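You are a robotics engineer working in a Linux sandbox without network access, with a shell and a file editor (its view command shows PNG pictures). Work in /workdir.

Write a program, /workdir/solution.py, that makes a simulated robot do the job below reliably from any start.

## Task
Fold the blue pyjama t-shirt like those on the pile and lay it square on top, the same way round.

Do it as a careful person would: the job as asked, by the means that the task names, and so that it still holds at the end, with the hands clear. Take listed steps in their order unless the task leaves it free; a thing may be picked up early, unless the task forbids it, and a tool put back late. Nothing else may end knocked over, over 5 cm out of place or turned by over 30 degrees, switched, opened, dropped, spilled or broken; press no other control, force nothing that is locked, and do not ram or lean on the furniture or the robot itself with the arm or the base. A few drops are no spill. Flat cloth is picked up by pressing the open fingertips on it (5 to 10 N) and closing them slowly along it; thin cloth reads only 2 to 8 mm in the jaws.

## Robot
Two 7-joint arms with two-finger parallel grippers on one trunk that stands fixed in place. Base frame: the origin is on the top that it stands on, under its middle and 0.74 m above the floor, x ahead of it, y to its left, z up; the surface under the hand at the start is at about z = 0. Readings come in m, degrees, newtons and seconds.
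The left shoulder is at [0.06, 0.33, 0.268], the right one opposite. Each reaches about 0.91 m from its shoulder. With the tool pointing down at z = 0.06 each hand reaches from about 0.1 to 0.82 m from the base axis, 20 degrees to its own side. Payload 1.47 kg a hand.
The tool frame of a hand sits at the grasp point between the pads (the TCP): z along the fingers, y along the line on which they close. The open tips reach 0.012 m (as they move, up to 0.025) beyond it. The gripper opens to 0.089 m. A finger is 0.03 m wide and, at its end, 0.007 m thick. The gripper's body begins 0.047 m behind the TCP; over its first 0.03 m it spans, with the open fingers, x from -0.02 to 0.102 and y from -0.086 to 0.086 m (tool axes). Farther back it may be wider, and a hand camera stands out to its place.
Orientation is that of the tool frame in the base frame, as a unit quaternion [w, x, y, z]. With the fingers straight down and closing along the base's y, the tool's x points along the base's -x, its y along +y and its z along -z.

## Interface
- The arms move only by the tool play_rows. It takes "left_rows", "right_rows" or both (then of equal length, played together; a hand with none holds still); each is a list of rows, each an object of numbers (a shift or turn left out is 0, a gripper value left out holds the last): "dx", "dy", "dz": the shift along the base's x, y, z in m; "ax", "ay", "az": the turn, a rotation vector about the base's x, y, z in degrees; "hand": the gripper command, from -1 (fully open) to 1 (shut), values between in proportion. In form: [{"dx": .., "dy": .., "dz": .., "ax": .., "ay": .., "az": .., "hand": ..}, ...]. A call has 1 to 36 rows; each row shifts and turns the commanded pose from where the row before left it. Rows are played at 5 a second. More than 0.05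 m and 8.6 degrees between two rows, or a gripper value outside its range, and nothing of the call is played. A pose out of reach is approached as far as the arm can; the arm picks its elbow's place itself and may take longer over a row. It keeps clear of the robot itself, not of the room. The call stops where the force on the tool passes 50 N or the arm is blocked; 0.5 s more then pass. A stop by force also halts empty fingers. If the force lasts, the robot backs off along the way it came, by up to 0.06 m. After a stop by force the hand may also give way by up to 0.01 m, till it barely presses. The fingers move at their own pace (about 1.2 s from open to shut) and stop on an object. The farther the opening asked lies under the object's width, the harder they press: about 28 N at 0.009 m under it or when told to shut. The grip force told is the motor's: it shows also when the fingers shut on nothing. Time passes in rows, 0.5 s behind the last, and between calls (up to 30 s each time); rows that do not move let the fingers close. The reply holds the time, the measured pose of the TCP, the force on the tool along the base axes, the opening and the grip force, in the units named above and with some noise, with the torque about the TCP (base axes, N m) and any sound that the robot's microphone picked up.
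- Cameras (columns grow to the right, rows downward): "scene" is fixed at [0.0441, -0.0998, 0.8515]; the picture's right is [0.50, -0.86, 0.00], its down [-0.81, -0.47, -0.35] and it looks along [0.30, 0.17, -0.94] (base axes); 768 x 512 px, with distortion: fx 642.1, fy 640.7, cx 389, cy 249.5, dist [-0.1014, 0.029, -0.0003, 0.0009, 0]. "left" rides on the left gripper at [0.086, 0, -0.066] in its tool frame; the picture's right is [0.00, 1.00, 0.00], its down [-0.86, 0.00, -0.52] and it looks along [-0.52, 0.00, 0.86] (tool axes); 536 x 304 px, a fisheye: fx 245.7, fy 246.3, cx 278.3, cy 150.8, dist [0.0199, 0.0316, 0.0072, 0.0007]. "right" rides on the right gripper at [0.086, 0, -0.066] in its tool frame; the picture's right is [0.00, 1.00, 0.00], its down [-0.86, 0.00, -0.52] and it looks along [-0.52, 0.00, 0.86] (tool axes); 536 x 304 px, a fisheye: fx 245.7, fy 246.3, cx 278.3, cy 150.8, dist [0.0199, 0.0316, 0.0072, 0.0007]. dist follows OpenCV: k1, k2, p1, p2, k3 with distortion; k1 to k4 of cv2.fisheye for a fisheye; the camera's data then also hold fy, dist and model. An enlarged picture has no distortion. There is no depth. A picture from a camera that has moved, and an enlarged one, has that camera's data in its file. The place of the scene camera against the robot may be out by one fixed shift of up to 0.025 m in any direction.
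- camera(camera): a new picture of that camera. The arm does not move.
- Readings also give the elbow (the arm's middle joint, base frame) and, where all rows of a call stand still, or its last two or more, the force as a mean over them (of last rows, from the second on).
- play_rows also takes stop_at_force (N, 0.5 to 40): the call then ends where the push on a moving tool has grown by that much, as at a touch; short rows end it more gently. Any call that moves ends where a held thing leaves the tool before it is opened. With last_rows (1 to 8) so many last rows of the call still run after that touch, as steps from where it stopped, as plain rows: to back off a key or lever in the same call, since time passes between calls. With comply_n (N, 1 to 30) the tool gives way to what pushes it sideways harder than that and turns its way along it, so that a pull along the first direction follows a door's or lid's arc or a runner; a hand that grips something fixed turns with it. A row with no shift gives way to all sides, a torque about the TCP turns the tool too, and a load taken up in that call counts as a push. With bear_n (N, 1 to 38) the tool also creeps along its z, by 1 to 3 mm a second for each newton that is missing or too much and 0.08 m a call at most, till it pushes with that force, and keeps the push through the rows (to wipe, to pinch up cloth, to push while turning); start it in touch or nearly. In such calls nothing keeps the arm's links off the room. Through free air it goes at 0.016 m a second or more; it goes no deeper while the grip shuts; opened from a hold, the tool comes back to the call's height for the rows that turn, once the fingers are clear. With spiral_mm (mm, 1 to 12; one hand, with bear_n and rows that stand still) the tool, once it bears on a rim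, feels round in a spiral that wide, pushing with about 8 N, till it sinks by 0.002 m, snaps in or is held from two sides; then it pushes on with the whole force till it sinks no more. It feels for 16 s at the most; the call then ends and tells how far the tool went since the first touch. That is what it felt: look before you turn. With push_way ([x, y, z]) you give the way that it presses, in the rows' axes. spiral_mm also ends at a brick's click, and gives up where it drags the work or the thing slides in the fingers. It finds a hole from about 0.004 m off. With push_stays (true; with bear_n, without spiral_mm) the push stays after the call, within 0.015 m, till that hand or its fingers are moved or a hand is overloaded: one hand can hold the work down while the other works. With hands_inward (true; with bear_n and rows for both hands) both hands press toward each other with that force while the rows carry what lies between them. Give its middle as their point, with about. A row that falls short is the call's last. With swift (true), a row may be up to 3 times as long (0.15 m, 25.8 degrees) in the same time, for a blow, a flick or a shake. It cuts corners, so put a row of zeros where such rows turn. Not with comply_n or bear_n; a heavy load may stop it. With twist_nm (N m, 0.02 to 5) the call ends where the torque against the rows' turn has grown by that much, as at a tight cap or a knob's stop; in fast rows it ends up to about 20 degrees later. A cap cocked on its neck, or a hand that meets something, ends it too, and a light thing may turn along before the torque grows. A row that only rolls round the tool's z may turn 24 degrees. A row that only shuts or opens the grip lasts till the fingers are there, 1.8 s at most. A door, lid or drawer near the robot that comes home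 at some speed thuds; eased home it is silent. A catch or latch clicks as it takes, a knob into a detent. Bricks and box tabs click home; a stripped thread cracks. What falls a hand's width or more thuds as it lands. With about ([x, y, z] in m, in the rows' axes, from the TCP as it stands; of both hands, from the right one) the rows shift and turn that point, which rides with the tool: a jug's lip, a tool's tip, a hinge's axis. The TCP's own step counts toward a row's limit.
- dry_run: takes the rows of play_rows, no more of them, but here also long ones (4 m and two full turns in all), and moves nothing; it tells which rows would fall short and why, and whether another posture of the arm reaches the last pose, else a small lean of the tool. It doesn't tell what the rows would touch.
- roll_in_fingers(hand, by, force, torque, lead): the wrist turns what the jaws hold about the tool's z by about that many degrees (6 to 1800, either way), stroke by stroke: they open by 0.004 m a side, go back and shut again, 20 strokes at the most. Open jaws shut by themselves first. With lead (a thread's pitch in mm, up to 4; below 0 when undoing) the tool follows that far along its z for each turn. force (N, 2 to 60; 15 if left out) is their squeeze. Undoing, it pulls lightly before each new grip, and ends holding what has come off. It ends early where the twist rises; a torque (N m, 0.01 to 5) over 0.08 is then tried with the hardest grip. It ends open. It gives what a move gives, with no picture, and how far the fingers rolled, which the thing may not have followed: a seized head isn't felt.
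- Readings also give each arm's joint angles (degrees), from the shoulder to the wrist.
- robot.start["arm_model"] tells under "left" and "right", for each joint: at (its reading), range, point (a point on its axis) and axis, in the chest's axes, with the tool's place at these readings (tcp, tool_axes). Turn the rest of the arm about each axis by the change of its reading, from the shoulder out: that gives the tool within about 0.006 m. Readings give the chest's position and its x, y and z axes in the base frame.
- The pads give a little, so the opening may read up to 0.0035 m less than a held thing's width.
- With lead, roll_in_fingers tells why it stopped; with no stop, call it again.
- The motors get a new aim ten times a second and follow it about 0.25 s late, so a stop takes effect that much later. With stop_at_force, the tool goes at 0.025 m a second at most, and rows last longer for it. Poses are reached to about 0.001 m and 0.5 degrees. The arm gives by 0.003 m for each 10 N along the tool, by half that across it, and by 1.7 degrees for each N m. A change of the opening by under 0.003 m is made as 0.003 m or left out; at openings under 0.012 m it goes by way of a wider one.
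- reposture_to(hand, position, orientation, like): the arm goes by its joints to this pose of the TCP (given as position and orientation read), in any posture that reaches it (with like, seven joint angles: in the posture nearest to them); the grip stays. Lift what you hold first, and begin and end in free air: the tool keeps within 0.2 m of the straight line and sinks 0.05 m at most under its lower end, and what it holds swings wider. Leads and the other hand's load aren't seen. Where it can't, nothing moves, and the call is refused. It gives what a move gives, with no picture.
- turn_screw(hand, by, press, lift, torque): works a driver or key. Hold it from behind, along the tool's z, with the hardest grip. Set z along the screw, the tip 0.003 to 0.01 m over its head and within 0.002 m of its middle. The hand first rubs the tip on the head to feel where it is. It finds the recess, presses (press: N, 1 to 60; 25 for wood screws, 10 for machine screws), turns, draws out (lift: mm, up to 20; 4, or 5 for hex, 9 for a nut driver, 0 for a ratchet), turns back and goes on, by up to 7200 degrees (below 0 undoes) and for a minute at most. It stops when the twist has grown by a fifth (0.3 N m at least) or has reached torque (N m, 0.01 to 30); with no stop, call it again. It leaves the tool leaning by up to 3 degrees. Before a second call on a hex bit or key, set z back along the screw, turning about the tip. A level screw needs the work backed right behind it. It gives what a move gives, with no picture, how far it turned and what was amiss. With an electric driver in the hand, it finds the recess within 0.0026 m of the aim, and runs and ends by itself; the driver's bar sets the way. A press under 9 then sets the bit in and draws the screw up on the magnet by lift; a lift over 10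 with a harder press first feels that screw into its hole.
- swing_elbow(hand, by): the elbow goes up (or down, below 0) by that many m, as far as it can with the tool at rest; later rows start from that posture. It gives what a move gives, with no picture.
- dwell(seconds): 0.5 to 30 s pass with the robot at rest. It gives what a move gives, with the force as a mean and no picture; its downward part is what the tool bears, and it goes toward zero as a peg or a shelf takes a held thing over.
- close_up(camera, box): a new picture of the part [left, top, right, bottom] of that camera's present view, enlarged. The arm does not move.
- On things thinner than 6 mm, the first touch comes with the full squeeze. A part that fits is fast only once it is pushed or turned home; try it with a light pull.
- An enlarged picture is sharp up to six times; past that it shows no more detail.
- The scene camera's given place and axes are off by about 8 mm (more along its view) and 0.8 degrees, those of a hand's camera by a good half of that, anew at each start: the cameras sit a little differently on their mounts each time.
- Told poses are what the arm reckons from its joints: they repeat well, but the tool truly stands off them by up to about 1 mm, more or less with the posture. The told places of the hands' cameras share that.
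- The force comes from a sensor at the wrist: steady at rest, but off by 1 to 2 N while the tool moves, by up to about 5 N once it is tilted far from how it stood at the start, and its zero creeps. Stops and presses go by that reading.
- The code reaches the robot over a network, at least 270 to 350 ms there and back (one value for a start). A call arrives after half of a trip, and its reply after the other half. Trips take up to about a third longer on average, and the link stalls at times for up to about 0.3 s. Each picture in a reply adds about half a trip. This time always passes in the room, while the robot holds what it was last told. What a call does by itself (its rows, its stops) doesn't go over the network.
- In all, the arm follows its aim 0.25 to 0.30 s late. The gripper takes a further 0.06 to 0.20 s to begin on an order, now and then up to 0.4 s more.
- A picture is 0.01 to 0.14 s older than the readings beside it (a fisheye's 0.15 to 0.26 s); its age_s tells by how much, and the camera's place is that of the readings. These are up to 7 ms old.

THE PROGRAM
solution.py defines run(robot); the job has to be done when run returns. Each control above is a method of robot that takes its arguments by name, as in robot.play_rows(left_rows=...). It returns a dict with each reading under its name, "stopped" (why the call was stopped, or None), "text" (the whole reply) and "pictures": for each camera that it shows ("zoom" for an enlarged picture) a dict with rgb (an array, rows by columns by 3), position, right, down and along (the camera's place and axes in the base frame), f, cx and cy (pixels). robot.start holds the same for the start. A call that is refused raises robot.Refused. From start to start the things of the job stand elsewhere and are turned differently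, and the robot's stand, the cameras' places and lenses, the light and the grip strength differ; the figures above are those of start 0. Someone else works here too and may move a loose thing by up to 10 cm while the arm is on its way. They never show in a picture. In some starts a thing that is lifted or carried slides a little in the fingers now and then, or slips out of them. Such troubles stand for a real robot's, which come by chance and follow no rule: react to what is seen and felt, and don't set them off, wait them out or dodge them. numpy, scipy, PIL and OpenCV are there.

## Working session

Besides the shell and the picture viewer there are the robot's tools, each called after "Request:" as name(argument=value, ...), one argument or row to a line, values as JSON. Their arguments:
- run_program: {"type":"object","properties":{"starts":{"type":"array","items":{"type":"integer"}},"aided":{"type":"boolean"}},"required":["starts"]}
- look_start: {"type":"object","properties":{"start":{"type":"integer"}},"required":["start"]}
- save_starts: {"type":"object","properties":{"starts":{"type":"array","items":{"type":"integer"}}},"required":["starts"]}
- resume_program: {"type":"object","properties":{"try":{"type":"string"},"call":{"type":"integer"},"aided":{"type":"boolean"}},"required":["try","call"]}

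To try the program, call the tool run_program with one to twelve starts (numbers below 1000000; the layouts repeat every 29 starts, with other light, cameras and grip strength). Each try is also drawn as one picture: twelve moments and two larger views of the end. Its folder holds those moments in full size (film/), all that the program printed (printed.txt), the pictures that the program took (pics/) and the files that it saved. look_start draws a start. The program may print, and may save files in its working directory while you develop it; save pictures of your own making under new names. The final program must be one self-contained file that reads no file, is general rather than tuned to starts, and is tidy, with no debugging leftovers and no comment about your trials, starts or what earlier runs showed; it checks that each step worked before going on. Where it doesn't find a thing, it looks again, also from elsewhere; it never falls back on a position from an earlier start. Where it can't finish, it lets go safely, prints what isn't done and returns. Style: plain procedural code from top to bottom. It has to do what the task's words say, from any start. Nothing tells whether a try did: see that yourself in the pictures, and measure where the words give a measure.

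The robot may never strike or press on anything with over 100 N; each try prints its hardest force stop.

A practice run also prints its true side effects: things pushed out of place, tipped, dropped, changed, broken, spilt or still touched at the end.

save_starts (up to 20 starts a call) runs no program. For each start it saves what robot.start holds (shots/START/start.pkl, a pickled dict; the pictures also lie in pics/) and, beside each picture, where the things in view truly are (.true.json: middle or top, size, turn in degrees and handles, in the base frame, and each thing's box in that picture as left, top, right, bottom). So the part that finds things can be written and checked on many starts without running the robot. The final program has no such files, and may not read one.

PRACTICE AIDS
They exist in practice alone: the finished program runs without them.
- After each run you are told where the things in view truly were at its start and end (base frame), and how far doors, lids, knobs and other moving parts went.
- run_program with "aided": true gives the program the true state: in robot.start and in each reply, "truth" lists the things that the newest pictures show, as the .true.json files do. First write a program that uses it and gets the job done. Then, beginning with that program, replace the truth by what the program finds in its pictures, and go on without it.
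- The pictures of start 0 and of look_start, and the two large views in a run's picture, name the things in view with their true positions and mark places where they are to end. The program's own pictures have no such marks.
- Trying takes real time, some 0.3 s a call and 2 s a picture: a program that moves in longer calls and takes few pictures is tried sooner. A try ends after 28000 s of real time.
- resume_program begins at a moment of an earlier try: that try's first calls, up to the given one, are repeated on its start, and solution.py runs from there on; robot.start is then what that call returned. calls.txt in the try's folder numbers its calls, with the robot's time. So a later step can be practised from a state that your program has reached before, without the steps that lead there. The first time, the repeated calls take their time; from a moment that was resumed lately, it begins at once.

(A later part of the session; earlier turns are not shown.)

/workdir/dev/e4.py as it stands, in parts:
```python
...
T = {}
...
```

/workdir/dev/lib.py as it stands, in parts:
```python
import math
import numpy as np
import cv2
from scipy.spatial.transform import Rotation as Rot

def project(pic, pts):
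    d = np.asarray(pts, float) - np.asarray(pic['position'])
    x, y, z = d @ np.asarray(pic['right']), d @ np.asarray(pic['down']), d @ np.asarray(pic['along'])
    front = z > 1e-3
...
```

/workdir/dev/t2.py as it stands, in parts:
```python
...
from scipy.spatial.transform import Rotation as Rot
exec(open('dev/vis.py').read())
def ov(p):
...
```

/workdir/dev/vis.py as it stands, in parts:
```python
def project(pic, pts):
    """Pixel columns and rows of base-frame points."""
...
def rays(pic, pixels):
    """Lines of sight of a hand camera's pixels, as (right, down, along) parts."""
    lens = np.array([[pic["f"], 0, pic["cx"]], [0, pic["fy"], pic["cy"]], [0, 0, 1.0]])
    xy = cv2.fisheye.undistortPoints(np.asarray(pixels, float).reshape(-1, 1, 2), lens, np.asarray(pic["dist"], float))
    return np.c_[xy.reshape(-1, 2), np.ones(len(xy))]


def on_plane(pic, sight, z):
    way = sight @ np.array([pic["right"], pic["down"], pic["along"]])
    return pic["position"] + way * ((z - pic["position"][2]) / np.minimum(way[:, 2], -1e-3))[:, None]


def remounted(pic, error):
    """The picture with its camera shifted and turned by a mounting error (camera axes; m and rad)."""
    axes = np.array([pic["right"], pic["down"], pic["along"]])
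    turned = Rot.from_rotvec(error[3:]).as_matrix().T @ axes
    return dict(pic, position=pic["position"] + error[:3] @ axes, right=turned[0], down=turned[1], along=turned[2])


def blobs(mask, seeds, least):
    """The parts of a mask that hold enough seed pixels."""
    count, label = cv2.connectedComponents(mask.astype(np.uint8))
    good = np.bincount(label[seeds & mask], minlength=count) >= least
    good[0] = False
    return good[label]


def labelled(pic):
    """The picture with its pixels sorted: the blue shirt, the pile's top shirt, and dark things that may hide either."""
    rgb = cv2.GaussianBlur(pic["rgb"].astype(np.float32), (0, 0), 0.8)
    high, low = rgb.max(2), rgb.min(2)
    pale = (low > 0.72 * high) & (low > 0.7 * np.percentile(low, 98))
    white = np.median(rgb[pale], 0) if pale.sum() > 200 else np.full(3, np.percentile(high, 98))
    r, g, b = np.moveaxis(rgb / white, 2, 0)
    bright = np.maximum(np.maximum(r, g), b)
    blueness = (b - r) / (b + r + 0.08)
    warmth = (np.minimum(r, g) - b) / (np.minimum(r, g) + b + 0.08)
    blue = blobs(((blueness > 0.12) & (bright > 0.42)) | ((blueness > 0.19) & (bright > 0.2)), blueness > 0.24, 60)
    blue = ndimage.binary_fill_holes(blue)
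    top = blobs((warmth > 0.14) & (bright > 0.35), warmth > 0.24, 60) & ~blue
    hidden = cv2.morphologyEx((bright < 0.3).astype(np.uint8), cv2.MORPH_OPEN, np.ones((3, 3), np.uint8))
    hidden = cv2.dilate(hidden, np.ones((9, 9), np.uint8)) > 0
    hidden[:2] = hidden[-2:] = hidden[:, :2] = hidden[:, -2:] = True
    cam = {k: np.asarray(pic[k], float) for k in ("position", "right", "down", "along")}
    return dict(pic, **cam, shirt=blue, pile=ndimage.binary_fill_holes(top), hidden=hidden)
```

View /workdir/dev/o.png

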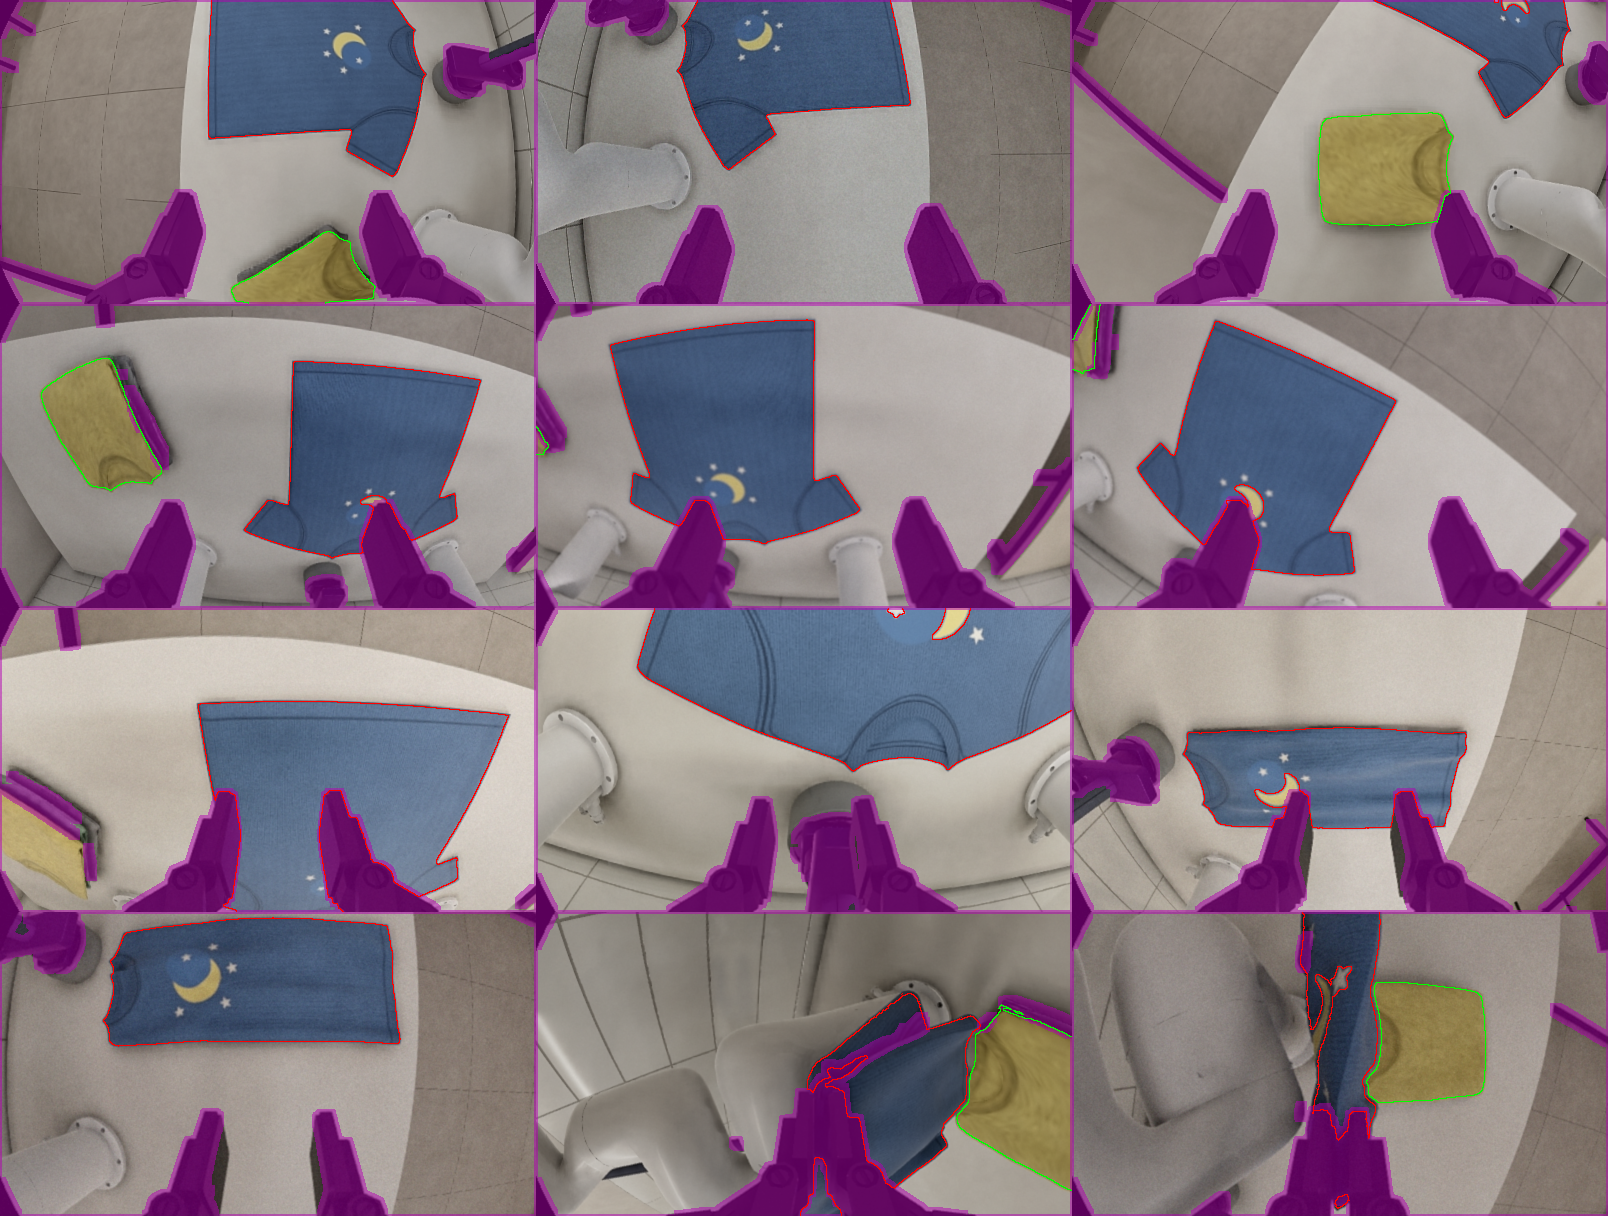

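```bash
cd /workdir; python3 - <<'E'
s=open('dev/vis.py').read()
s=s.replace('''    hidden[:2] = hidden[-2:] = hidden[:, :2] = hidden[:, -2:] = True
''','''    hidden[:2] = hidden[-2:] = hidden[:, :2] = hidden[:, -2:] = True
    rest = ~blue & ~hidden
    scraps = rest & ~blobs(rest, rest, 5000)  # bits of the print, cut off by a finger or the picture's edge
    hidden |= scraps
''').replace("pile=ndimage.binary_fill_holes(top), hidden","pile=ndimage.binary_fill_holes(top) & ~scraps, hidden")
s+='''

def edge_distance(mask):
    """Signed distance to a mask's edge in pixels, below zero inside."""
    return np.where(mask, 0.5 - ndimage.distance_transform_edt(mask), ndimage.distance_transform_edt(~mask) - 0.5)


def sample(image, u, v, outside=None):
    mode = "nearest" if outside is None else "constant"
    return ndimage.map_coordinates(np.asarray(image, np.float32), [v, u], order=1, mode=mode, cval=outside or 0)


def outline_views(pics, what):
    """For each picture that shows enough of a thing's outline: sight lines to it, and distance maps."""
    views = []
    for pic in pics:
        v, u = np.nonzero(pic[what] & ~ndimage.binary_erosion(pic[what]) & ~pic["hidden"])
        if len(u) < 80:
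            continue
        distance = ndimage.gaussian_filter(edge_distance(pic[what]), 0.8)
        slope_v, slope_u = np.gradient(distance)
        u, v = u[::max(1, len(u) // 120)], v[::max(1, len(u) // 120)]
        pixels = np.c_[u - distance[v, u] * slope_u[v, u], v - distance[v, u] * slope_v[v, u]]
        views.append(dict(pic=pic, sight=rays(pic, pixels), distance=distance.astype(np.float32),
                          free=ndimage.distance_transform_edt(~pic["hidden"]).astype(np.float32)))
    return views


def disagreement(views, cameras, z):
    """How far each view's outline, laid on the plane z, is from the others' (pixels), and where that can be told."""
    points = [on_plane(cam, view["sight"], z) for view, cam in zip(views, cameras)]
    gaps, usable = [], []
    for i, (view, cam) in enumerate(zip(views, cameras)):
        u, v = project(cam, np.vstack(points[:i] + points[i + 1:]))
        gap = sample(view["distance"], u, v)
        gaps.append(gap)
        usable.append(sample(view["free"], u, v, 0) > np.abs(gap) + 2)
    return np.concatenate(gaps), np.concatenate(usable)


def calibrate(pics):
    """The mounting errors of the hand cameras that make all views of the flat shirt agree; None if they can't."""
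    views = outline_views(pics, "shirt")
    spread = np.tile([0.005, 0.005, 0.006, 0.009, 0.009, 0.009], 2)

    def gaps(x):
        errors = dict(zip(HANDS, (x * spread).reshape(2, 6)))
        return disagreement(views, [remounted(v["pic"], errors[v["pic"]["hand"]]) for v in views], CLOTH_Z)

    if len(views) < 4:
        return None
    x = np.zeros(12)
    for scale in (2.0, 0.7):
        usable = gaps(x)[1]
        x = least_squares(lambda x: np.r_[gaps(x)[0][usable] * 0.2, x], x, loss="soft_l1", f_scale=0.2 * scale,
                          max_nfev=8).x
    gap, usable = gaps(x)
    if DEBUG: print('calib', len(views), usable.sum(), np.round(np.percentile(np.abs(gap[usable]), [50, 80, 95]), 2), np.round(x, 1))
    if usable.sum() < 300 or np.percentile(np.abs(gap[usable]), 80) > 1.2 or np.abs(x).max() > 4.5:
        return None
    return dict(zip(HANDS, (x * spread).reshape(2, 6)))


def axes(angle):
    """Unit vectors along a heading (degrees) and to its left."""
    c, s = math.cos(math.radians(angle)), math.sin(math.radians(angle))
    return np.array([c, s, 0.0]), np.array([-s, c, 0.0])


def place(frame, along, left=0.0, z=0.0):
    """Base-frame points from coordinates in a frame (x, y, heading)."""
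    a, b = axes(frame[2])
    along, left, z = (np.asarray(c, float)[..., None] for c in (along, left, z))
    return np.array([frame[0], frame[1], 0.0]) + along * a + left * b + z * UP


def moved(frame, along, left, turn=0.0):
    x, y, _ = place(frame, along, left)
    return x, y, frame[2] + turn


def ticks(reach):
    n = int(round(reach / CELL))
    return np.arange(-n, n + 1) * CELL


def top_view(pics, what, frame, z, reach):
    """Map round a frame, rows along it and columns to its left: 1 on the thing, -1 beside it, 0 where unseen."""
    along, left = np.meshgrid(ticks(reach), ticks(reach), indexing="ij")
    points = place(frame, along, left, z)
    votes, weights = np.zeros(along.shape), np.full(along.shape, 1e-6)
    for pic in pics:
        u, v = (c.astype(np.float32) for c in project(pic, points))
        hidden = pic["hidden"] | (pic["wide_shirt"] if what == "pile" else False)
        seen = cv2.remap((~hidden | pic[what]).astype(np.float32), u, v, cv2.INTER_NEAREST)
        weight = seen * (pic["position"][2] - z) ** 2 / np.sum((points - pic["position"]) ** 2, -1) ** 3
        votes += weight * (2 * cv2.remap(pic[what].astype(np.float32), u, v, cv2.INTER_LINEAR) - 1)
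        weights += weight
    return (votes / weights).astype(np.float32)


def main_blob(view):
    """The largest piece of a map, without specks and holes."""
    mask = ndimage.binary_opening(view > 0, iterations=2)
    label, count = ndimage.label(mask)
    if count == 0:
        return mask
    core = label == 1 + np.argmax(np.bincount(label.ravel())[1:])
    return ndimage.binary_fill_holes((view > 0) & ndimage.binary_dilation(core, iterations=4))


def cells(mask):
    """Frame coordinates (along, left) of a mask's cells."""
    return (np.argwhere(mask) - mask.shape[0] // 2) * CELL


def borders(mask):
    """Per row of a mask: its place along the frame, and the mask's left and right edge there."""
    rows = np.nonzero(mask.any(1))[0]
    at = ticks(mask.shape[0] // 2 * CELL)
    return at[rows], at[-1 - mask[rows, ::-1].argmax(1)] + CELL / 2, at[mask[rows].argmax(1)] - CELL / 2


def fully_seen(view, mask):
    rim = ndimage.binary_dilation(mask, iterations=3) & ~mask
    return mask.any() and np.mean(view[rim] == 0) < 0.05 and not (mask[[0, -1]].any() or mask[:, [0, -1]].any())


def mirror_heading(mask):
    """The heading, within the frame, of the line about which a shape is most nearly symmetric."""
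    points = cells(mask)[::7]
    middle = points.mean(0)

    def overlap(angle):
        side = axes(angle)[1][:2]
        mirrored = points - 2 * np.outer((points - middle) @ side, side)
        return sample(mask, *(mirrored / CELL + mask.shape[0] // 2).T[::-1], 0).mean()

    best = max(np.arange(-90, 90, 2.0), key=overlap)
    return max(best + np.arange(-2, 2.1, 0.2), key=overlap)


def measure_shirt(pics, near):
    """The flat shirt: its frame (in its middle, heading from collar to hem), outline and sizes; None if not all seen."""
    frame = (near[0], near[1], 0.0)
    view = top_view(pics, "shirt", frame, CLOTH_Z, 0.45)
    mask = main_blob(view)
    if mask.sum() * CELL**2 < 0.04 or not fully_seen(view, mask):
        return None
    frame = moved(frame, *cells(mask).mean(0), mirror_heading(mask))
    along, left, right = borders(main_blob(top_view(pics, "shirt", frame, CLOTH_Z, 0.36)))
    if along[np.argmax(left - right)] > 0:
        frame = moved(frame, 0, 0, 180 if frame[2] < 0 else -180)
    mask = main_blob(top_view(pics, "shirt", frame, CLOTH_Z, 0.36))
    along, left, right = borders(mask)
    across, hem, neck = borders(mask.T)
    return dict(frame=frame, mask=mask, hem=np.median(hem[np.abs(across) < 0.1]), collar=neck.min(),
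                span=(left - right).max() / 2, top_edge=(across, neck))


def measure_pile(pics, near):
    """The pile's top shirt: frame (heading from collar to fold), outline, sizes and height; None if not all seen."""
    views = outline_views(pics, "pile")
    if len(views) < 2:
        return None

    def spread(z):
        gap, usable = disagreement(views, [v["pic"] for v in views], z)
        return np.minimum(np.abs(gap[usable]), 6).mean() if usable.sum() > 60 else 9

    z = min(np.arange(0.01, 0.16, 0.002), key=spread)
    frame = (near[0], near[1], 0.0)
    view = top_view(pics, "pile", frame, z, 0.3)
    mask = main_blob(view)
    if mask.sum() * CELL**2 < 0.015 or not fully_seen(view, mask):
        return None
    turn = cv2.minAreaRect(cells(mask).astype(np.float32))[2]
    options = []
    for quarter in range(4):
        trial = moved(frame, *cells(mask).mean(0), (turn + 90 * quarter + 180) % 360 - 180)
        across, _, near_edge = borders(main_blob(top_view(pics, "pile", trial, z, 0.18)).T)
        half = across.max()
        notch = np.median(near_edge[np.abs(across) < 0.25 * half]) - near_edge[np.abs(across) < 0.85 * half].min()
        options.append((notch, trial))
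    if DEBUG: print('pile z', z, 'spread %.2f' % spread(z), 'notches', np.round(sorted(o[0] for o in options), 3))
    frame = max(options)[1]
    for _ in range(2):
        mask = main_blob(top_view(pics, "pile", frame, z, 0.18))
        along, left, right = borders(mask)
        across, far_edge, near_edge = borders(mask.T)
        sides = (along > along[0] + 0.04) & (along < along[-1] - 0.02)
        slope, offset = np.polyfit(along[sides], (left + right)[sides] / 2, 1)
        far = np.median(far_edge[np.abs(across) < 0.6 * across.max()])
        frame = moved(frame, (far + near_edge.min()) / 2, offset, math.degrees(slope))
    return dict(frame=frame, mask=main_blob(top_view(pics, "pile", frame, z, 0.18)), outline_z=z,
                length=far - near_edge.min(), width=np.median((left - right)[sides]))
'''
s=s.replace('''    return dict(pic, **cam, shirt=blue,''','''    wide = cv2.dilate(blue.astype(np.uint8), np.ones((9, 9), np.uint8)) > 0
    return dict(pic, **cam, shirt=blue, wide_shirt=wide,''')
open('dev/vis.py','w').write(s)
open('dev/head.py','w').write('''import math
import cv2
import numpy as np
from scipy import ndimage
from scipy.optimize import least_squares
from scipy.spatial.transform import Rotation as Rot
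HANDS=("left","right"); UP=np.array([0,0,1.0]); CELL=0.002; CLOTH_Z=0.002; DEBUG=True
''')
E
cat > dev/t3.py <<'E'
import sys,pickle,time
exec(open('dev/head.py').read()); exec(open('dev/vis.py').read())
def load(s):
    P=pickle.load(open(f'runs/006_start{s}/pics.pkl','rb'))
    def get(*tags): return [dict(labelled(P[t+'_'+h]),hand=h) for t in tags for h in HANDS]
    return P,get
if __name__=='__main__':
  for s in (6,15,14,8,22,2):
    P,get=load(s); t=time.process_time()
    pics=get('start','side','pile','far'); t1=time.process_time(); E=calibrate(pics); t2=time.process_time()
    for name,ps in (('raw',pics),('cal',[remounted(p,E[p['hand']]) for p in pics])):
        DEBUG=name=='cal'
        sh=measure_shirt(ps,(0.3,-0.05)); hem=place(sh['frame'],sh['hem'])
        y=P['far_truth']['foldedyellow']; pl=measure_pile(ps,y['centre'])
        print(s,name,'hem err',np.round(hem[:2]-(0.5147,-0.034),4),'ang %.1f len %.3f span %.3f'%(sh['frame'][2],sh['hem']-sh['collar'],sh['span']),end=' ')
        print(pl and 'pile err %s ang %.1f L %.3f W %.3f z %.3f'%(np.round(np.array(pl['frame'][:2])-y['centre'][:2],4),pl['frame'][2]-y['yaw']+90,pl['length'],pl['width'],pl['outline_z']))
    print('time %.1f %.1f %.1f'%(t1-t,t2-t1,(time.process_time()-t2)/2))
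E
python3 dev/t3.py; python3 - <<'E'
import pickle
for s in (14,2):
    P=pickle.load(open(f'runs/006_start{s}/pics.pkl','rb'))
    for k in P:
        if k.endswith('_r'): r=P[k]; print(s,k,*[(np.round(r[h+'_position'],2).tolist(),[round(x) for x in r[h+'_joint angles']],[round(x,2) for x in r[h+'_elbow']]) for h in ('left','right')]) if (np:=__import__('numpy')) and s==14 else None
E
```

```text
calib 8 5283 [0.25 0.48 0.79] [ 0.3 -0.1 -0.3 -0.3  0.2 -0.3  0.7  0.1 -0.2 -0.4  0.8  0.3]
6 raw hem err [-0.002  -0.0007] ang 3.4 len 0.442 span 0.255 pile err [ 0.0034 -0.0004] ang 0.7 L 0.216 W 0.176 z 0.050
pile z 0.052000000000000005 spread 1.05 notches [0.    0.002 0.004 0.01 ]
6 cal hem err [0.0006 0.0005] ang 4.0 len 0.446 span 0.257 pile err [ 0.0011 -0.0005] ang 0.9 L 0.216 W 0.176 z 0.052
time 0.3 0.9 0.8
calib 8 4820 [0.27 0.54 0.88] [-0.2  0.2  0.1 -0.5 -1.2 -0.1  0.9 -1.1  2.1 -0.3  0.9  0. ]
15 raw hem err [ 0.0021 -0.001 ] ang 4.0 len 0.464 span 0.257 pile err [ 0.0045 -0.0049] ang 3.2 L 0.210 W 0.170 z 0.070
pile z 0.05 spread 1.60 notches [0.002 0.002 0.006 0.008]
15 cal hem err [ 0.0006 -0.0006] ang 3.8 len 0.446 span 0.257 pile err [0.0018 0.002 ] ang -0.0 L 0.218 W 0.178 z 0.050
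time 0.3 0.8 0.9
calib 8 5103 [0.3  0.55 0.86] [-0.  -0.   0.7  0.6  0.1  0.9  0.3 -0.9 -0.4  0.3  0.3  0.3]
14 raw hem err [ 0.0008 -0.0032] ang 3.4 len 0.448 span 0.259 None
14 cal hem err [ 0.0015 -0.0008] ang 3.8 len 0.446 span 0.257 None
time 0.3 0.8 0.5
calib 8 5202 [0.29 0.58 0.95] [-0.2  0.3 -2.3 -0.3 -1.  -0.7 -0.2 -0.4  0.6 -0.2 -0.3  0.1]
8 raw hem err [0.0005 0.0008] ang 4.2 len 0.448 span 0.259 pile err [-0.0018  0.0007] ang 1.0 L 0.218 W 0.178 z 0.042
pile z 0.054 spread 1.10 notches [0.    0.002 0.004 0.01 ]
8 cal hem err [0.0008 0.0023] ang 4.2 len 0.448 span 0.259 pile err [0.0007 0.0046] ang 1.3 L 0.220 W 0.178 z 0.054
time 0.3 1.0 0.9
calib 8 5168 [0.32 0.65 1.03] [ 0.2  0.4 -0.9 -0.4  0.7 -0.7  0.  -0.1 -0.9  0.4  0.  -1.7]
22 raw hem err [-0.0013 -0.0032] ang 3.6 len 0.440 span 0.257 pile err [ 0.0046 -0.0023] ang 0.6 L 0.218 W 0.178 z 0.046
pile z 0.05 spread 0.98 notches [0.002 0.002 0.002 0.012]
22 cal hem err [0.0001 0.    ] ang 4.2 len 0.448 span 0.258 pile err [ 0.0004 -0.0014] ang 1.2 L 0.220 W 0.178 z 0.050
time 0.3 1.1 0.9
calib 8 5174 [0.36 0.67 1.05] [ 0.5 -0.4  0.7 -0.2  0.2  0.6  0.7 -0.4 -0.7 -0.1  0.7  1. ]
2 raw hem err [-0.0024 -0.0018] ang 3.2 len 0.446 span 0.258 pile err [0.0103 0.0298] ang 208.7 L 0.226 W 0.124 z 0.056
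pile z 0.048 spread 1.08 notches [0.    0.004 0.008 0.036]
2 cal hem err [-0.0018 -0.0004] ang 3.6 len 0.444 span 0.256 pile err [0.0075 0.028 ] ang 210.6 L 0.230 W 0.120 z 0.048
time 0.3 1.1 0.9
14 side_r ([0.37, 0.22, 0.32], [6, -33, -9, 138, 32, 78, -99], [-0.06, 0.35, 0.54]) ([0.35, -0.35, 0.32], [40, -52, -49, 134, 0, 83, -86], [-0.07, -0.49, 0.48])
14 pile_r ([0.37, 0.44, 0.32], [-11, -32, -23, 134, 19, 77, -95], [-0.06, 0.33, 0.54]) ([0.45, -0.15, 0.3], [28, -21, -3, 130, 0, 56, -6], [0.01, -0.36, 0.56])
14 far_r ([0.47, 0.15, 0.28], [-18, -8, 39, 115, 5, 71, 23], [0.07, 0.3, 0.56]) ([0.44, -0.2, 0.28], [22, -15, -2, 124, -1, 71, 16], [0.04, -0.34, 0.56])
14 hover1_r ([0.49, 0.06, 0.14], [-10, 18, 45, 116, -16, 53, 47], [0.19, 0.32, 0.53]) ([0.11, 0.03, 0.14], [44, -17, 39, 146, 14, 48, 68], [0.01, -0.34, 0.56])
14 fold1_r ([0.44, 0.12, 0.26], [-16, -10, 42, 120, 8, 68, 27], [0.05, 0.29, 0.56]) ([0.44, -0.2, 0.26], [16, -14, 3, 126, 1, 68, 14], [0.04, -0.33, 0.56])
14 hover-1_r ([0.12, -0.15, 0.14], [-29, -28, 106, 120, 32, 57, 64], [-0.05, 0.21, 0.52]) ([0.5, -0.12, 0.14], [19, 9, 6, 121, -1, 50, 22], [0.15, -0.29, 0.55])
14 fold2_r ([0.34, 0.1, 0.24], [-19, -34, 49, 134, 27, 72, 109], [-0.06, 0.25, 0.53]) ([0.35, -0.2, 0.24], [24, -36, -17, 150, 23, 62, -95], [-0.05, -0.4, 0.54])
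14 lifted_r ([0.41, 0.07, 0.31], [-107, -30, 115, 81, 36, 119, 106], [0.15, 0.18, 0.51]) ([0.41, -0.08, 0.31], [39, -20, -14, 128, 26, 62, -79], [0.03, -0.37, 0.56])
14 over_r ([0.26, 0.49, 0.31], [-147, 20, 144, 126, -33, 118, 64], [0.02, 0.39, 0.56]) ([0.19, 0.36, 0.32], [65, 24, 22, 82, -24, 48, 30], [0.11, -0.17, 0.51])
14 down_r ([0.24, 0.51, 0.3], [-165, 21, 156, 131, -35, 112, 58], [0.01, 0.37, 0.56]) ([0.17, 0.38, 0.31], [69, 29, 20, 77, -27, 50, 34], [0.11, -0.15, 0.5])
14 end_r ([0.33, 0.44, 0.3], [-147, 56, 151, 144, -39, 86, 78], [-0.11, 0.47, 0.47]) ([0.42, 0.05, 0.25], [13, -4, 22, 128, 60, 46, -100], [0.09, -0.3, 0.56])
14 end2_r ([0.35, 0.39, 0.25], [-125, 82, 133, 150, -49, 88, 4], [-0.07, 0.58, 0.35]) ([0.42, 0.05, 0.25], [13, -4, 22, 128, 60, 46, -99], [0.08, -0.3, 0.56])
```

```bash
cd /workdir
cat > dev/t4.py <<'E'
exec(open('dev/t3.py').read().split("if __name__")[0])
DEBUG=False; rows=[]
for s in (14,2):
    P,get=load(s); pics=get('start','side','pile','far'); E=calibrate(pics); ps=[remounted(p,E[p['hand']]) for p in pics]
    y=P['far_truth']['foldedyellow']; fr=(*y['centre'][:2],y['yaw']-90)
    al,le=np.meshgrid(np.arange(.15,-.15,-.001),np.arange(.13,-.13,-.001),indexing='ij'); ims=[]
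    for i in (0,1,2,4,6):
        u,v=(c.astype(np.float32) for c in project(ps[i],place(fr,al,le,0.055))); ims.append(cv2.remap(ps[i]['rgb'],u,v,1))
    tv=top_view(ps,'pile',fr,0.052,0.15)[::-1,::-1]; tv=cv2.resize(tv,(300,300))[:,20:280]; ims.append(np.uint8(np.dstack([tv*127+128]*3))[:ims[0].shape[0]])
    rows.append(np.hstack([i[:300,:260] for i in ims]))
cv2.imwrite('dev/o.png',np.vstack(rows)[...,::-1])
E
python3 dev/t4.py
```

```text
(no output)
```

View /workdir/dev/o.png

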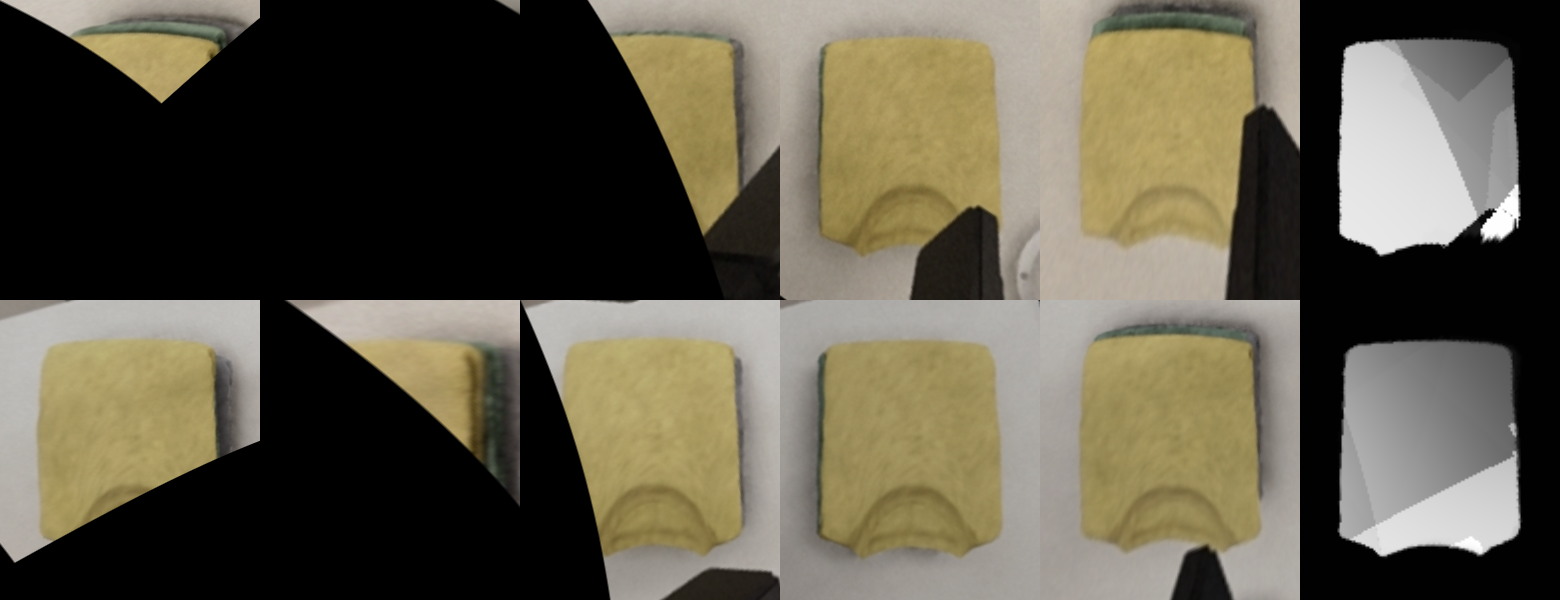

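```bash
cd /workdir; ls; ls dev
```

```text
__pycache__
dev
pics
runs
shots
solution.py
start0
cat.py
e1.py
e2.py
e3.py
e4.py
elb.py
head.py
lay.pkl
lib.py
m0.png
m12.png
m18.png
m24.png
m6.png
mk.sh
mont.py
mot.py
o.png
o2.png
reach.py
t1.py
t2.py
t3.py
t4.py
vis.py
```

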